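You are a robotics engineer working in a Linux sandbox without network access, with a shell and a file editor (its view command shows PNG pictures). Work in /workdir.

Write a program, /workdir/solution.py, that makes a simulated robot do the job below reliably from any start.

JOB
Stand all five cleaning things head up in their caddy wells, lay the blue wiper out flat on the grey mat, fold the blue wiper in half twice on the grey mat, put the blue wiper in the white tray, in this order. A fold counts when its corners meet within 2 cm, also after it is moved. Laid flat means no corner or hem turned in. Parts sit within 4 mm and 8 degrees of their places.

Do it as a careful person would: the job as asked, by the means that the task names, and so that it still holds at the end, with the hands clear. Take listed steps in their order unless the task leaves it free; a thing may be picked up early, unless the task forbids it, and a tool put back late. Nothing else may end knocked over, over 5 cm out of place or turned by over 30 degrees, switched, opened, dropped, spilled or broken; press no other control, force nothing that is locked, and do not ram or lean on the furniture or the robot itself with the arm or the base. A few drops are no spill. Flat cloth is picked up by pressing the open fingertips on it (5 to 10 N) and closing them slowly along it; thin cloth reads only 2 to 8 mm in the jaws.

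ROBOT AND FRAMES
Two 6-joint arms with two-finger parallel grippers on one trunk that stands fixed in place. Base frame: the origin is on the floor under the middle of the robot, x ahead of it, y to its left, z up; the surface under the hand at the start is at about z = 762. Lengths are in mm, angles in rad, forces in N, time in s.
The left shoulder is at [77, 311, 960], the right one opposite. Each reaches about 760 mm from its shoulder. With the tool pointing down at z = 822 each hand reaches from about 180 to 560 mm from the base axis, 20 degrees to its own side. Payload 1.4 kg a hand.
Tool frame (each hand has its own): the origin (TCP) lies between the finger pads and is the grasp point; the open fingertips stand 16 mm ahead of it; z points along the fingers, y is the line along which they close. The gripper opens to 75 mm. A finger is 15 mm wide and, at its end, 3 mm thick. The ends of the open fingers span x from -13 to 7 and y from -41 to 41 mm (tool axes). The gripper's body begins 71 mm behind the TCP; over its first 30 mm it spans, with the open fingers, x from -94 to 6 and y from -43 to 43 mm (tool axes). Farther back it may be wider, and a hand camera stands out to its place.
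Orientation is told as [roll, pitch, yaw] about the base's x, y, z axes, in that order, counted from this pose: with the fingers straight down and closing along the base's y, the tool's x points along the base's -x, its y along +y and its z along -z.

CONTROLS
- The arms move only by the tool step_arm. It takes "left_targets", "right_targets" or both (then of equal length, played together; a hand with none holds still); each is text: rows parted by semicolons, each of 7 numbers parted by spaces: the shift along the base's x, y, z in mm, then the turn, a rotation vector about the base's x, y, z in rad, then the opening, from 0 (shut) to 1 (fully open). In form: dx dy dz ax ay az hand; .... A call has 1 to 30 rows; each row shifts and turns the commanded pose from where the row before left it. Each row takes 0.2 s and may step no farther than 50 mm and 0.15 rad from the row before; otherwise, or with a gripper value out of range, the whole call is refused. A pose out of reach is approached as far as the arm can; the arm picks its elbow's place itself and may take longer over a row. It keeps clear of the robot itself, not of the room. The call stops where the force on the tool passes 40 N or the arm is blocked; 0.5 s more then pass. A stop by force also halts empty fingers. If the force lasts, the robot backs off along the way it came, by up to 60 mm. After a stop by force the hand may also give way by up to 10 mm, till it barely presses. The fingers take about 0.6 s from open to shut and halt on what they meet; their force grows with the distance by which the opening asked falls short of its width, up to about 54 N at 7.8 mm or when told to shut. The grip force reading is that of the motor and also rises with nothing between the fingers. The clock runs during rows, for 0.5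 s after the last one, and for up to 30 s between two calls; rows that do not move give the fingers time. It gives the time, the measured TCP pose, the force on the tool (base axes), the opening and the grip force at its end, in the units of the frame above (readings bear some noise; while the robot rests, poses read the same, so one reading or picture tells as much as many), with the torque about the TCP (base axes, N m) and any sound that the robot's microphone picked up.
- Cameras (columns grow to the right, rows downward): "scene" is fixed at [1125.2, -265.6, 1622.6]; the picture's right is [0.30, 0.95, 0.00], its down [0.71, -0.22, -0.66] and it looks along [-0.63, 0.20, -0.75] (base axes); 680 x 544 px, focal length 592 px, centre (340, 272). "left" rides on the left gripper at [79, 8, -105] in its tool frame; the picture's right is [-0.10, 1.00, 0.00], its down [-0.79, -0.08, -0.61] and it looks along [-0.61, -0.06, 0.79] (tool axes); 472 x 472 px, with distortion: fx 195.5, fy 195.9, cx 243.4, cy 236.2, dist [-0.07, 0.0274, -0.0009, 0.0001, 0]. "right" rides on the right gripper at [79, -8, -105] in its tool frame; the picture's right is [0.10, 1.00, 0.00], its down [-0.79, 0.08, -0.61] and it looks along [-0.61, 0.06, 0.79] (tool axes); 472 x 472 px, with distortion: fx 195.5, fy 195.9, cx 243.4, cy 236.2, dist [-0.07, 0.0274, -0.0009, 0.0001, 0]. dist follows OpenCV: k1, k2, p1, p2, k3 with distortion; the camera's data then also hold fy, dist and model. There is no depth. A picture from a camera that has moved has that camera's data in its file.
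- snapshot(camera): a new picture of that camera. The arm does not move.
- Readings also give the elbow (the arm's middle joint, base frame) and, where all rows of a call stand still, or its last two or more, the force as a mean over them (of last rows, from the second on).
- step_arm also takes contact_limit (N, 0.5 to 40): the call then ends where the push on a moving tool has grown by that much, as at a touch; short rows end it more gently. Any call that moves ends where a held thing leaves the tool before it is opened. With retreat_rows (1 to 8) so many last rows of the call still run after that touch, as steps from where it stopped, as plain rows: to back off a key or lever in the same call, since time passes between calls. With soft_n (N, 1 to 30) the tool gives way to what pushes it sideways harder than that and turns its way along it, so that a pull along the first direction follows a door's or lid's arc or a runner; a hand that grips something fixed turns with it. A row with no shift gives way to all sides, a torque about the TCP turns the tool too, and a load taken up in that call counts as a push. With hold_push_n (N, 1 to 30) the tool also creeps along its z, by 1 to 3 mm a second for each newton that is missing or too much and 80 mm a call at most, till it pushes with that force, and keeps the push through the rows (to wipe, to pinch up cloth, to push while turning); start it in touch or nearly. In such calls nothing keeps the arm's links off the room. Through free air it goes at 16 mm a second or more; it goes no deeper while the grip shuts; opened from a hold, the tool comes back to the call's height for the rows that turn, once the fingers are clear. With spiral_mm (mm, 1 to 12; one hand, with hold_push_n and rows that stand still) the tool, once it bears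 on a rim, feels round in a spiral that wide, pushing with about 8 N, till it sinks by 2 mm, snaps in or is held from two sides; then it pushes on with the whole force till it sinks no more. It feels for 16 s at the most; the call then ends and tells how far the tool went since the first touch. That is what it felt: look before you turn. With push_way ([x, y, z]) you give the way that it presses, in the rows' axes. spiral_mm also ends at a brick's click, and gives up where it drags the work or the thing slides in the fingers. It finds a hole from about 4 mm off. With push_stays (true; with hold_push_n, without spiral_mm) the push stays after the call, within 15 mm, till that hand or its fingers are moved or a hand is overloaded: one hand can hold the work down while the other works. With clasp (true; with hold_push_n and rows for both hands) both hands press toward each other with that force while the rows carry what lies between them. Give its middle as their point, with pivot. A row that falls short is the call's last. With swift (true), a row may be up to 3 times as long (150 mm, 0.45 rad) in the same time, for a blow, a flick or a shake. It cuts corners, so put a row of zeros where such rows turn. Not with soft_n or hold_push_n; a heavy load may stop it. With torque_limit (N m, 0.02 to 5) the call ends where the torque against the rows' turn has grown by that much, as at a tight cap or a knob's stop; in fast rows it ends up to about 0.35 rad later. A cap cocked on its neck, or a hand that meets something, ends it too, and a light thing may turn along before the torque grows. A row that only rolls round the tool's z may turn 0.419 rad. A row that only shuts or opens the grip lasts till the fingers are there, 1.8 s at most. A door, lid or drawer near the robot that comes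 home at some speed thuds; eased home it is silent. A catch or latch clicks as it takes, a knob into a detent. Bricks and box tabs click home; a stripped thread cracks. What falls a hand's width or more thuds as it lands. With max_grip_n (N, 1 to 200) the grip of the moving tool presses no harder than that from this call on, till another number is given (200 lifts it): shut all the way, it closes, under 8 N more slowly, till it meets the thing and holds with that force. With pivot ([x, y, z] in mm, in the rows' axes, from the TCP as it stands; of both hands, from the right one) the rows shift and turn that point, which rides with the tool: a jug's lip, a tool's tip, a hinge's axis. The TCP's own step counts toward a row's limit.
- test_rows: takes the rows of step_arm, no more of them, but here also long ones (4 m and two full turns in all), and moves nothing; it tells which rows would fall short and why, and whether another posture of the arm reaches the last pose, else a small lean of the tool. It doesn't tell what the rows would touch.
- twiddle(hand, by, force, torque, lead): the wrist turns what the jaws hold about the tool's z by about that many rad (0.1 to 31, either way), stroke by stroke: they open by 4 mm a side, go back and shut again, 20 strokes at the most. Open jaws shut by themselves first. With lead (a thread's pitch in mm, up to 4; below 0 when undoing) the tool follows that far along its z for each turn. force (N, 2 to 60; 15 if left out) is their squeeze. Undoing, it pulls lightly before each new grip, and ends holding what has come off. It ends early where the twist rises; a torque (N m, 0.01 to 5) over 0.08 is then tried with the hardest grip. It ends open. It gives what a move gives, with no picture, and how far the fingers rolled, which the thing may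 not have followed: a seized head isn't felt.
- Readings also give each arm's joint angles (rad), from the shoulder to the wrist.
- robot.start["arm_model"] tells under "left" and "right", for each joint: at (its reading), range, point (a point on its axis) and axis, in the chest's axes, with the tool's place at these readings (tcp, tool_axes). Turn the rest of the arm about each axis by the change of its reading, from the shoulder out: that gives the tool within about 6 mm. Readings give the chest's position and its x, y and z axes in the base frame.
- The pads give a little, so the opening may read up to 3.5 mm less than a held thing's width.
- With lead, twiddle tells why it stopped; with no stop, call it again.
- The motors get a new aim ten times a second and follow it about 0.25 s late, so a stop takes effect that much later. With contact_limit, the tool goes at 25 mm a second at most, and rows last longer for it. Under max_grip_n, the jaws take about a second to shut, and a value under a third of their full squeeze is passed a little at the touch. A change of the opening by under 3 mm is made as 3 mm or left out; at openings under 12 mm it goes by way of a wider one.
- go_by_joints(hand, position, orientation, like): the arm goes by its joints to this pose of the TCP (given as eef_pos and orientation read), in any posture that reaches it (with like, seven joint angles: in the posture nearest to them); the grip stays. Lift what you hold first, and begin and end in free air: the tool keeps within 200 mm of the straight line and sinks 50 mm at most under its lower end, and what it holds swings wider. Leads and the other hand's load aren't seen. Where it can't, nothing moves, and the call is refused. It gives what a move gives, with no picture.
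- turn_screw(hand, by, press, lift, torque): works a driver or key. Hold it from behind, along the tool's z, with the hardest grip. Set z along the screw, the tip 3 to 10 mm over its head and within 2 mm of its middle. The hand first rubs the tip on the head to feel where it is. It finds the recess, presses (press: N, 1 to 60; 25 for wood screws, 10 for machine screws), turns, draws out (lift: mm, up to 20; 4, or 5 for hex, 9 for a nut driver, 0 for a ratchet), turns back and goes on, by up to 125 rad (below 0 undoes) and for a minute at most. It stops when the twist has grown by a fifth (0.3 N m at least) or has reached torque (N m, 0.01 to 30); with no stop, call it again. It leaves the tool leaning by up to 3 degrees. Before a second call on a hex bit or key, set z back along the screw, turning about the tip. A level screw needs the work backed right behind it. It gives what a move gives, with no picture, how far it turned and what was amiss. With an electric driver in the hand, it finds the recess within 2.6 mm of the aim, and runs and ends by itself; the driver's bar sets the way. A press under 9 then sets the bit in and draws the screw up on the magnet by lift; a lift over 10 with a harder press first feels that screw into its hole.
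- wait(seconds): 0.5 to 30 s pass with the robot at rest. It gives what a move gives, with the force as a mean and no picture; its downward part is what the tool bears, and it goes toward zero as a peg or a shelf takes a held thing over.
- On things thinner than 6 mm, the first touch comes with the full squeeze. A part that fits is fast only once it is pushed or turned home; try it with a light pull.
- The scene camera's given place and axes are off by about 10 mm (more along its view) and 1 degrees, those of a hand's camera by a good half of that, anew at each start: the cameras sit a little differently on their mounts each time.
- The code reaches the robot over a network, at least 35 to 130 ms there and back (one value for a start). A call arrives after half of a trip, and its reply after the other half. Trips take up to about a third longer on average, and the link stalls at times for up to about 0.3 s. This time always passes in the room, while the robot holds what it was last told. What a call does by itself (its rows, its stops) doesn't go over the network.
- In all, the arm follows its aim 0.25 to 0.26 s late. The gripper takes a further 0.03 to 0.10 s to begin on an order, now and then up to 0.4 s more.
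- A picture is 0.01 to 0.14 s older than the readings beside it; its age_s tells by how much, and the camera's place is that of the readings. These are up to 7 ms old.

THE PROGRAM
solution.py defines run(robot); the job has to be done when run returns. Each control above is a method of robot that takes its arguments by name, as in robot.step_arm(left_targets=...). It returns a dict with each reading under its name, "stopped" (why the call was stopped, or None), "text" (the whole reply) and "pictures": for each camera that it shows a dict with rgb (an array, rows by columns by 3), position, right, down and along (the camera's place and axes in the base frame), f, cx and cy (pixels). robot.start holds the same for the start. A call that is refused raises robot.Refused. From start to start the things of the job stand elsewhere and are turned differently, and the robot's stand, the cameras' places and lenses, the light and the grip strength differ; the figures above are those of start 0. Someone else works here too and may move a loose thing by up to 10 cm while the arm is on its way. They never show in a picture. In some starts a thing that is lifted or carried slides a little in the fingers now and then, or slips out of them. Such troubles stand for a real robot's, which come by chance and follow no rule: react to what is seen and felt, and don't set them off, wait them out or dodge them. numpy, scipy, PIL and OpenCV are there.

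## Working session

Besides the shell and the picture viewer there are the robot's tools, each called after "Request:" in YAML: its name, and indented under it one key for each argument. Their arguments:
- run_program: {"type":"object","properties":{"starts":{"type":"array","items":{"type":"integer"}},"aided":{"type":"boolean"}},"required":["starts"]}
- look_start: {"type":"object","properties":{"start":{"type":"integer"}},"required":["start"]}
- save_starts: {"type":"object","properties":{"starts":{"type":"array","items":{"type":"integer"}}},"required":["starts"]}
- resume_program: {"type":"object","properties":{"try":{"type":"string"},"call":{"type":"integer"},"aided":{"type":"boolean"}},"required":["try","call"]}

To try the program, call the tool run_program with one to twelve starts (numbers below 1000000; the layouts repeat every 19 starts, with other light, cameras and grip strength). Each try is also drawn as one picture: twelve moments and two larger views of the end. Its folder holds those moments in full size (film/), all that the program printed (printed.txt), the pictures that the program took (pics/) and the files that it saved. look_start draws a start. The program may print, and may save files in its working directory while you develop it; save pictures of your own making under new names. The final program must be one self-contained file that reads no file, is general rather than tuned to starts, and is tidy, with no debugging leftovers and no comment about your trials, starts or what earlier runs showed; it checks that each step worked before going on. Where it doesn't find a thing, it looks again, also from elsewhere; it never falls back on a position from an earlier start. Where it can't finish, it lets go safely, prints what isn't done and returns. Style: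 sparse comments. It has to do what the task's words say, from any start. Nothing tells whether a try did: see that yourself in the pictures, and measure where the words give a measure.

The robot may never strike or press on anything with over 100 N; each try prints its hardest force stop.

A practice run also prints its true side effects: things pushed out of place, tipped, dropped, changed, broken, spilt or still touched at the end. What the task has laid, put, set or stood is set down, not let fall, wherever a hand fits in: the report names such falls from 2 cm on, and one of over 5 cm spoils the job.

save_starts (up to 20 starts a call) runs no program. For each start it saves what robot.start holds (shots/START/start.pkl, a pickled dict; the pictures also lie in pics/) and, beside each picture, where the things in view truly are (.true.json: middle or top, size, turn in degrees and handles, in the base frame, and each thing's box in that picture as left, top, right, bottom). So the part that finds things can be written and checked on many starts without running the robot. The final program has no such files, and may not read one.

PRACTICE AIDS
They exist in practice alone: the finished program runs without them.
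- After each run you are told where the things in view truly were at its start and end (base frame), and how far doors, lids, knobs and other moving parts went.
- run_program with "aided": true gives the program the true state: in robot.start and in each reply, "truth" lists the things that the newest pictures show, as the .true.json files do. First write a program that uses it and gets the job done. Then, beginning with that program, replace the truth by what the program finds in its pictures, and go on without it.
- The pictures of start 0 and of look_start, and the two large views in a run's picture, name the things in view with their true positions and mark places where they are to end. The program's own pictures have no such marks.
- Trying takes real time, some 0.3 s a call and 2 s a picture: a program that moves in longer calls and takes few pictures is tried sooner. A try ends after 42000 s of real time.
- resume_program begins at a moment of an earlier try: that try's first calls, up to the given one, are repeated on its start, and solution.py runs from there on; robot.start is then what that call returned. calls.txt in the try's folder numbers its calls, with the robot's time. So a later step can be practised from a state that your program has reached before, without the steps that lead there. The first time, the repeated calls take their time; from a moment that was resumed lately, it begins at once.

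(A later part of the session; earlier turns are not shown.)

```bash
cd /workdir && cat src/rig.py src/cam.py src/exp_b.py; cat tf.sh t_b.py
```

```text
class Trouble(Exception):
    """Something that the current step can't cope with."""


def between(A, B, count):
    twist = twist_between(A, B)
    return [nudged(A, twist * (k + 1) / count) for k in range(count)]


def steps_for(A, B, speed):
    twist = twist_between(A, B)
    return max(1, int(np.ceil(max(norm(twist[:3]) / speed, norm(twist[3:]) * 335 / speed))))


def find_square(view, colour, half, z):
    """Pose of the level rectangle of this colour that stands out best from the table."""
    cell, best = 6.0, (-1.0, None)
    ticks = np.arange(-150, 151) * cell
    for yaw in np.radians(np.arange(-45, 45, 5)):
        frame = pose((450, 0, z), rot(yaw * Z))
        points = apply(frame, np.stack(np.meshgrid(ticks, ticks, [0], indexing="ij"), -1)[:, :, 0])
        own, table = (view.evidence(points, name)[0] for name in (colour, "table"))
        inner, outer = (tuple(np.round(2 * (np.array(half)[::-1] + more) / cell).astype(int) | 1) for more in (-3, 20))
        total = lambda image, size: cv2.boxFilter(image, -1, size, normalize=False, borderType=cv2.BORDER_CONSTANT)
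        ring = (total(table - own, outer) - total(table - own, inner)) / (np.prod(outer) - np.prod(inner))
        score = (total(own - table, inner) / np.prod(inner) + ring) / 2
        at = np.unravel_index(score.argmax(), score.shape)
        if score[at] > best[0]:
            best = (float(score[at]), pose(points[at], frame[:3, :3]))
    return best[1]


def rest_pose(arm, eye):
    """The pose beside the robot in which the arm hides the least of the table from this eye."""
    sights = unit(np.array(list(itertools.product(range(250, 701, 50), range(-300, 251, 50), [TABLE]))) - eye)
    poses = [tool_pose(level(arm.chain.base) + reach * heading(way) + 1010 * Z, way - 0.1 * arm.sign, 0.15, way)
             for reach, way in zip((232, 232, 380, 380), arm.sign * vec(0.6, 1.0, 1.4, 1.8))]
    centres, radii = arm.balls(poses)
    hides = np.linalg.norm(np.cross((centres - eye)[:, :, None], sights), axis=-1) < radii[:, None] + 15
    return poses[hides.any(1).sum(1).argmin()]


class Rig:
    """The robot: motion in true poses, and pictures with true camera poses."""

    def __init__(self, robot):
        self.robot = robot
        self.arms = {side: Arm(robot.start, side) for side in SIDES}
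        self.left, self.right = self.arms["left"], self.arms["right"]
        self.gains = {camera: vec(1.06, 1, 1) for camera in ("scene", *SIDES)}
        self.rests = {arm: rest_pose(arm, vec(*robot.start["pictures"]["scene"]["position"])) for arm in self.arms.values()}
        self.scene_pose = self.mat = None
        self.solids = {}
        self.reply = robot.start

    def other(self, arm):
        return self.right if arm is self.left else self.left

    def note(self, reply):
        self.reply = reply
        for arm in self.arms.values():
            arm.take(reply)

    def wait(self, seconds):
        self.note(self.robot.wait(seconds=seconds))

    def play(self, paths, openings=None, **options):
        """Plays one row for each true pose; False if the robot stopped or fell short."""
        count = max(len(path) for path in paths.values())
        commands, grips = {}, {}
        for arm, path in paths.items():
            path = np.array(list(path) + [path[-1]] * (count - len(path)))
            joints = arm.joints_for(path)
            if (arm.chain.margin(joints) < min(-0.03, arm.chain.margin(arm.joints) - 0.03)).any():
                raise Trouble(f"a move lies beyond the {arm.side} arm's reach")
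            commands[arm] = arm.chain.forward(joints)
            grips[arm] = np.broadcast_to((openings or {}).get(arm, arm.opening), count)
        rows = {arm: [] for arm in paths}
        for k in range(count):
            before = {arm: commands[arm][k - 1] if k else arm.command for arm in paths}
            parts = max(steps_for(before[arm], commands[arm][k], 49) for arm in paths)
            for arm in paths:
                twist = twist_between(before[arm], commands[arm][k]) / parts
                twist[np.abs(twist) < vec(*[0.02] * 3, *[1e-4] * 3)] = 0
                rows[arm] += [np.r_[twist, grips[arm][k]]] * parts
        for first in range(0, len(rows[arm]), 30):
            batch = {arm: rows[arm][first:first + 30] for arm in paths}
            text = {arm.side + "_targets": ";".join(" ".join(f"{v:.5f}" for v in row) for row in batch[arm]) for arm in paths}
            self.note(self.robot.step_arm(**text, **options))
            stopped = self.reply["stopped"] or any("out of reach" in key for key in self.reply)
            for arm in paths:
                arm.opening = batch[arm][-1][6]
                for row in batch[arm]:
                    arm.command = nudged(arm.command, row[:6])
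                trace(self, arm, batch[arm], options)  #DBG
                if stopped:
                    arm.command = arm.reading
                if stopped and np.ptp(grips[arm]):
                    arm.opening = min(1.0, arm.gap / 75)
            if stopped:
                log("stopped", self.reply["stopped"], [self.reply[key] for key in self.reply if "out of reach" in key])  #DBG
                return False
        return True

    def plan(self, goals, speed, starts=None):
        """Straight moves, together, through one pose or a list of poses for each arm."""
        stops = {arm: [starts[arm] if starts else arm.aim, *np.reshape(goal, (-1, 4, 4))] for arm, goal in goals.items()}
        paths = {arm: [] for arm in goals}
        for k in range(1, len(next(iter(stops.values())))):
            count = max(steps_for(way[k - 1], way[k], speed) for way in stops.values())
            for arm, way in stops.items():
                paths[arm] += between(way[k - 1], way[k], count)
        return paths

    def move(self, goals, speed, **options):
        return self.play(self.plan(goals, speed), **options)

    def clearance(self, paths, gap=None, skip=()):
        """For each row, the least distance of the moving arms from the things, the trunk and each other."""
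        solids = [body for name, body in self.solids.items() if name not in skip]
        balls = {arm: arm.balls(paths[arm], gap) if arm in paths else arm.balls([arm.aim]) for arm in self.arms.values()}
        return np.min([apart(*balls.values()) - 10] + [room(balls[arm], solids) for arm in paths], 0)

    def allows(self, paths, margin=6, **options):
        STATE["asked"] = (self, paths, options)  #DBG
        return all(arm.reaches(path, 0.02).all() for arm, path in paths.items()) and self.clearance(paths, **options).min() > margin

    def travel(self, arm, goal, opening=None):
        """Swings the arm to a pose, over or round what is in the way."""
        if arm.tip[2] < TABLE + 35:
            self.play({arm: leaned(arm, between(arm.aim, shifted(arm.aim, 60 * Z), 3))})
        start, gap = arm.aim, max(arm.gap, 75 * (opening or 0))
        lowest = lambda path: np.min((lambda centres, radii: centres[..., 2] - radii)(*arm.balls(path, gap)), -1)
        floor = min(TABLE + 80, lowest([start, goal]).min() - 3)
        ends = self.clearance({arm: [start, goal]}, gap)
        if ends[1] < -4:
            raise Trouble(f"there is no room for the {arm.side} arm")
        raised = lambda T, z, aside=0: leaned(arm, shifted(T, vec(0, aside * arm.sign, max(0, z - T[2, 3]))))[0]
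        ways = [[]] + [[raised(start, z, aside), raised(goal, z, aside)] for aside in (0, 70) for z in (860, 920, 980, 1040)]
        ways += [[raised(start, z), self.rests[arm], raised(goal, z)] for z in (920, 1020)]
        for margin in (min(25, ends.min() - 3), min(8, ends.min() - 5)):
            for way in ways:
                stops = [start, *way, goal]
                path = np.concatenate([self.joint_path(arm, a, b) for a, b in zip(stops, stops[1:])])
                if self.allows({arm: path}, margin, gap=gap) and lowest(path).min() > floor:
                    if self.play({arm: path}, None if opening is None else {arm: opening}):
                        return
                    raise Trouble(f"the {arm.side} arm was stopped on its way")
        raise Trouble(f"there is no free way for the {arm.side} arm")

    def settle(self, goals, within=1.2, tries=3):
        """Aims beyond the goals by what the joints' friction holds the tools back."""
        for _ in range(tries):
            misses = {arm: level(tip_of(goal) - arm.tip) for arm, goal in goals.items()}
            aims = {arm: [shifted(arm.aim, miss)] for arm, miss in misses.items()
                    if within < norm(miss) < 15 and arm.reaches(shifted(arm.aim, miss), -0.025)}
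            if not aims:
                break
            self.play(aims)

    def joint_path(self, arm, start, goal, speed=42):
        first, last = arm.joints_for(np.array([start, goal]))
        rough = arm.tool_at(np.linspace(first, last, 7))
        count = max(steps_for(a, b, speed / 6) for a, b in zip(rough, rough[1:]))
        return arm.tool_at(np.linspace(first, last, count + 1)[1:])

    def grip(self, openings, rows=1, **options):
        still = {arm: [arm.aim] * rows for arm in openings}
        ramps = {arm: np.linspace(arm.opening, value, rows + 1)[1:] for arm, value in openings.items()}
        return self.play(still, ramps, **options)

    def look(self, camera):
        picture = self.robot.snapshot(camera=camera)["pictures"][camera]
        view = View(picture, self.gains[camera])
        view.name = camera
        if camera in self.arms:
            arm = self.arms[camera]
            view.pose = arm.pose @ arm.true_mount()
            for corners in (PALM, finger_corners(arm.gap, -1), finger_corners(arm.gap, 1)):
                view.cover(apply(arm.pose, corners))
        elif self.scene_pose is not None:
            view.pose = self.scene_pose
        for arm in self.arms.values():
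            if arm.side != camera and self.scene_pose is not None:
                view.cover_balls(*arm.balls(arm.pose))
        record(self, view, picture)  #DBG
        return view

    def balance(self, view):
        ticks = np.linspace(-0.9, 0.9, 25)
        points = apply(self.mat.pose, np.stack(np.meshgrid(*np.outer(MAT_HALF, ticks), [0]), -1).reshape(-1, 3))
        pixels = view.project(points)
        colours = view.sample(pixels[view.shows(pixels)])
        colours = colours[likeness(colours, "white") > 0.1]
        if len(colours) > 40:
            grey = np.median(colours, 0)
            self.gains[view.name] = self.gains[view.name] * (140 if view.name == "scene" else grey[1]) / grey

    def find_mat(self):
        """Finds the mat, which then is the landmark for all cameras."""
        view = self.look("scene")
        self.mat = Body(MAT, find_square(view, "white", MAT_HALF, MAT_TOP))
        self.balance(view)
        view, fits = self.look("scene"), []
        for shift in (0, 35 * X, -35 * X, 35 * Y, -35 * Y):
            mat = Body(MAT, shifted(self.mat.pose, shift), spread_of((15, 15, 0.01), (0.001, 0.001, 4)))
            view.pose, view.spread = view.told, spread_of(10, 0.7)
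            align([view], [mat], (14, 8, 4, 2, 2))
            fits.append((mat.share, mat.pose, view.pose))
            if mat.share > 0.75:
                break
        share, self.mat.pose, place = max(fits, key=lambda fit: fit[0])
        log("mat share %.2f" % share, len(fits))  #DBG
        self.scene_pose = place if share > 0.5 else None
        return share > 0.5

    def learn(self, arm):
        """Takes a picture with the hand's camera and improves the arm's model from the mat in it."""
        view = self.look(arm.side)
        self.register(arm, view)
        return view

    def register(self, arm, view):
        told, spread, wide = view.pose, arm.camera_spread(arm.joints), spread_of(25, 4)
        doubt = np.sqrt(np.diag(spread))
        starts = [(told, spread, 4 + 3 * doubt[:3].max() + 630 * doubt[3:].max()), (told, wide, 28)]
        if not arm.sightings:
            starts += [(shifted(told, self.mat.pose[:3, 3] - find_square(view, "white", MAT_HALF, MAT_TOP)[:3, 3]), wide, 40)]
        found = share = 0
        for view.pose, view.spread, reach in starts:
            align([view], [self.mat], [r for r in (40, 28, 18, 12, 8, 5) if r <= reach] + [3, 2, 2])
            if self.mat.found > 1.12 * found:
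                found, share, best = self.mat.found, self.mat.share, (view.pose, view.info)
            if share > 0.88:
                break
        view.pose, view.spread = told, None
        log("register", arm.side, "found %.0f share %.2f" % (found, share), found and twist_between(told, best[0]) * vec(1, 1, 1, 57.3, 57.3, 57.3))  #DBG
        if found < 50 or share < 0.5:
            return False
        view.pose, view.info = best
        if not self.left.sightings + self.right.sightings:
            # The hand knows its place better than the scene camera knows the mat's.
            shift = level((arm.reading - view.pose @ inv(arm.mount))[:3, 3])
            view.pose, self.mat.pose, self.scene_pose = (shifted(T, shift) for T in (view.pose, self.mat.pose, self.scene_pose))
        arm.add_sighting(view, arm.joints)
        arm.calibrate()
        return True

    def calibrate(self, arm):
        """Shows the mat to the hand's camera from several postures."""
        centre, side = self.mat.pose[:3, 3], arm.sign
        looks = [(-20, 20, 235, 0.0, 0.15, 0.0), (10, 110, 200, -0.9, 0.3, -0.6), (30, -40, 180, 0.7, 0.35, 0.0),
                 (110, 90, 190, -1.5, 0.55, 0.0), (-70, 120, 170, -0.5, 0.5, -1.6), (-60, 10, 240, 0.2, 0.55, 0.2),
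                 (-40, 170, 230, -1.3, 0.3, 1.0), (230, 30, 155, -0.3, 0.45, -0.3)]
        for x, y, z, yaw, lean, way in looks:
            place = centre + vec(x, y * side, z)
            place[0] = max(place[0], 350)
            for back in range(0, 300, 15):
                goal = tool_pose(place - back * unit((place - arm.chain.base) * vec(1, 1, 0)), yaw * side, lean, way * side)
                if arm.reaches(goal, 0.08):
                    self.play({arm: self.joint_path(arm, arm.aim, goal)}, {arm: 1.0})
                    self.wait(0.5)
                    view = self.look(arm.side)
                    if self.register(arm, view):
                        if len(arm.sightings) == 1:
                            self.balance(view)
                        arm.add_fingertips(view)
                    break
        if len(arm.sightings) < 3:
            raise Trouble(f"the {arm.side} hand's camera could not be calibrated on the mat")
        arm.calibrate()

    def park(self, *arms):
        for arm in arms or sorted(self.arms.values(), key=lambda arm: arm.tip[0]):
            if norm(twist_between(arm.aim, self.rests[arm])) > 5:
                self.travel(arm, self.rests[arm])
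# Ranges of log(red / green), log(blue / green) and brightness, where the mat reads (140, 140, 140).
COLOURS = {
    "mat": ((-0.08, 0.10), (-0.07, 0.07), (80, 215)),
    "table": ((-1.6, -0.13), (-0.25, 0.03), (12, 170)),
    "wiper": ((-0.85, -0.15), (0.14, 0.50), (28, 255)),
    "slate": ((-0.22, 0.00), (0.10, 0.32), (50, 215)),
    "white": ((-0.13, 0.12), (-0.10, 0.08), (70, 260)),
    "tray": ((-0.06, 0.12), (-0.09, 0.06), (95, 260)),
    "frosted": ((-0.15, 0.15), (-0.10, 0.08), (45, 220)),
    "black": ((-0.10, 0.25), (-0.08, 0.22), (5, 95)),
    "green": ((-1.8, -0.35), (-0.9, -0.33), (25, 170)),
    "orange": ((0.25, 1.3), (-1.9, -0.35), (55, 260)),
    "yellow": ((-0.03, 0.20), (-2.2, -0.50), (70, 260)),
    "blue": ((-2.6, -0.45), (0.28, 1.0), (35, 260)),
    "bristle": ((0.08, 0.28), (-0.50, -0.16), (50, 235)),
}


def likeness(rgb, colour):
    red, green, blue = (rgb[..., k] + 6.0 for k in range(3))
    value = np.maximum(np.maximum(red, green), blue) - 6.0
    soft = 0.035 + 1.2 / green
    (r0, r1), (b0, b1), (v0, v1) = COLOURS[colour]
    r, b = np.log(red / green), np.log(blue / green)
    out = (np.maximum(np.maximum(r0 - r, r - r1), 0) ** 2 + np.maximum(np.maximum(b0 - b, b - b1), 0) ** 2) / soft ** 2
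    out += (np.maximum(v0 - value, 0) / (0.15 * v0)) ** 2 + (np.maximum(value - v1, 0) / (0.1 * v1)) ** 2
    return np.exp(-0.5 * out)


class View:
    """A colour-balanced picture with its lens and the camera's pose."""

    def __init__(self, picture, gain=(1.06, 1.0, 1.0)):
        self.raw = np.asarray(picture["rgb"])
        self.height, self.width = self.raw.shape[:2]
        axes = np.array([picture[k] for k in ("right", "down", "along")], float).T
        self.told = pose(picture["position"], Rotation.from_matrix(axes).as_matrix())
        self.pose, self.spread = self.told, None
        self.focal = vec(picture["f"], picture.get("fy", picture["f"]))
        self.centre = vec(picture["cx"], picture["cy"]) - 0.5
        self.dist = np.array(picture.get("dist", [0] * 5), float)
        self.image = cv2.GaussianBlur(self.raw.astype(np.float32), (0, 0), 0.6) * np.float32(gain)
        self.covered = np.zeros((self.height, self.width), np.float32)
        self.maps = {}

    @property
    def eye(self):
        return self.pose[:3, 3]

    def distort(self, x, y):
        k1, k2, p1, p2, k3 = self.dist
        r2 = np.minimum(x * x + y * y, 5.0)
        gain = 1 + r2 * (k1 + r2 * (k2 + r2 * k3))
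        return (x * gain + 2 * p1 * x * y + p2 * (r2 + 2 * x * x),
                y * gain + p1 * (r2 + 2 * y * y) + 2 * p2 * x * y)

    def pixels(self, local):
        depth = np.maximum(local[..., 2], 0.01)
        bent = self.distort(local[..., 0] / depth, local[..., 1] / depth)
        return np.stack(bent, -1) * self.focal + self.centre

    def project(self, points):
        return self.pixels(apply(inv(self.pose), points))

    def rays(self, pixels):
        seen = (np.asarray(pixels, float) - self.centre) / self.focal
        flat = seen.copy()
        for _ in range(12):
            flat += 0.8 * (seen - np.stack(self.distort(flat[..., 0], flat[..., 1]), -1))
        return unit(np.concatenate([flat, np.ones_like(flat[..., :1])], -1)) @ self.pose[:3, :3].T

    def sample(self, pixels, image=None):
        image = self.image if image is None else image
        shape = np.shape(pixels)[:-1]
        flat = np.clip(np.reshape(pixels, (-1, 2)), -10, 2000)
        padded = np.zeros(((len(flat) // 512 + 1) * 512, 2), np.float32)
        padded[:len(flat)] = flat
        got = cv2.remap(image, padded.reshape(-1, 512, 2), None, cv2.INTER_LINEAR, borderMode=cv2.BORDER_REPLICATE)
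        return got.reshape(len(padded), -1)[:len(flat)].reshape(shape + image.shape[2:])

    def shows(self, pixels):
        inside = ((pixels > 3) & (pixels < (self.width - 4, self.height - 4))).all(-1)
        return inside & (self.sample(pixels, self.covered) < 0.5)

    def map(self, colour):
        if colour not in self.maps:
            self.maps[colour] = likeness(self.image, colour).astype(np.float32)
        return self.maps[colour]

    def evidence(self, points, colour):
        """How much the picture shows this colour at these places, and which of them it shows at all."""
        pixels = self.project(points)
        shown = self.shows(pixels)
        return self.sample(pixels, self.map(colour)) * shown, shown

    def cover(self, corners):
        """Marks what a convex solid with these corners hides."""
        local = apply(inv(self.pose), corners)
        pairs = np.triu_indices(len(local), 1)
        local = np.concatenate([local[pairs[0]] * f + local[pairs[1]] * (1 - f) for f in np.linspace(0, 1, 5)])
        local = local[local[:, 2] > 0.3 * np.linalg.norm(local, axis=1)]
        if len(local) > 2:
            hull = cv2.convexHull(np.round(self.pixels(local)).astype(np.int32))
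            cv2.fillConvexPoly(self.covered, hull, 1.0)

    def cover_balls(self, centres, radii):
        for local, radius in zip(apply(inv(self.pose), centres), radii):
            if local[2] > 0.3 * norm(local):
                size = self.focal[0] * (radius + 6) * norm(local) / local[2] ** 2
                cv2.circle(self.covered, tuple(int(round(v)) for v in self.pixels(local)), int(size) + 1, 1.0, -1)
def run(robot):
    rig, more = restore(robot); w = Folder(rig); w.__dict__.update(more)
    def show(tag):
        STATE["tag"] = "film"; rig.wait(1.0); rig.look("left"); rig.look("scene"); c = own_corners(rig)
        log("NOTE", tag, [(p - (w.left.tip if p[1] > c[:, 1].mean() else w.right.tip)).round().astype(int).tolist() for p in c], round(norm(w.left.tip - w.right.tip)))
    def hold(lean, tilt, span):
        w.carry({arm: at_tip(middle + arm.sign * span / 2 * Y, rot(-tilt * Y) @ tool_pose((0, 0, 0), -np.pi / 2, lean, -arm.sign * np.pi / 2)[:3, :3]) for arm in w.holds})
    try:
        w.survey(); w.examine(w.sheet.quad())
        w.take(lambda sheet: w.across(sheet, 0.507), w.sideways)
        x, y, _ = (w.left.tip + w.right.tip) / 2
        middle = vec(x, min(y, 45), MAT_TOP + 160); s0 = norm(w.left.tip - w.right.tip)
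        hold(0, 0, s0); show("slack")
        span = w.tighten(SIDE - 42) + 5
        for lean, tilt in ((0, 0), (-0.15, 0), (0, 0.7), (0, 0), (0.3, 0)):
            try: hold(lean, tilt, span); show((lean, tilt))
            except Trouble as t: log("TROUBLE", t, why())
    except Trouble as t: log("TROUBLE", t, why())
    dump(rig)
./m.sh >/dev/null; (python3 t_f.py 0 1 2 3 4 5 6 7 8 > /tmp/a.txt 2>&1 & python3 t_f.py 9 10 11 12 13 14 15 16 17 18 > /tmp/b.txt 2>&1; wait); cat /tmp/a.txt /tmp/b.txt | sed 's/np.float64//g'
exec(open('fake.py').read())
import time
msgs=[]
def log(*a): msgs.append(' '.join(map(str,a)))
LOG.append({})
def pairs(*a): pass
def trace(*a): pass
class Stop(Exception): pass
def stop(*a): raise Stop
for n in map(int,sys.argv[1:]):
    out=[]; t0=time.process_time()
    for curl in (1,-1):
        rig=layout_rig(n); w=Folder(rig); rig.park(); msgs.clear(); rig.robot.taut=256; w.slip_off=stop; w.curl=curl
        w.sheet=rect(w.place(),294,294)
        try: w.fold_once()
        except Stop: out.append([m[11:] for m in msgs if 'brush' in m][0])
        except Trouble as t: out.append(str(t))
    able=[[int(bool(w.choose(w.across(rect(w.place()+d,294,294),s),w.sideways,sp))) for d in (0*X,15*X,15*Y)] for s in (0.69,0.64) for sp in (8,3)]
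    print(n,w.mat[:2],out,able,round(time.process_time()-t0))
```

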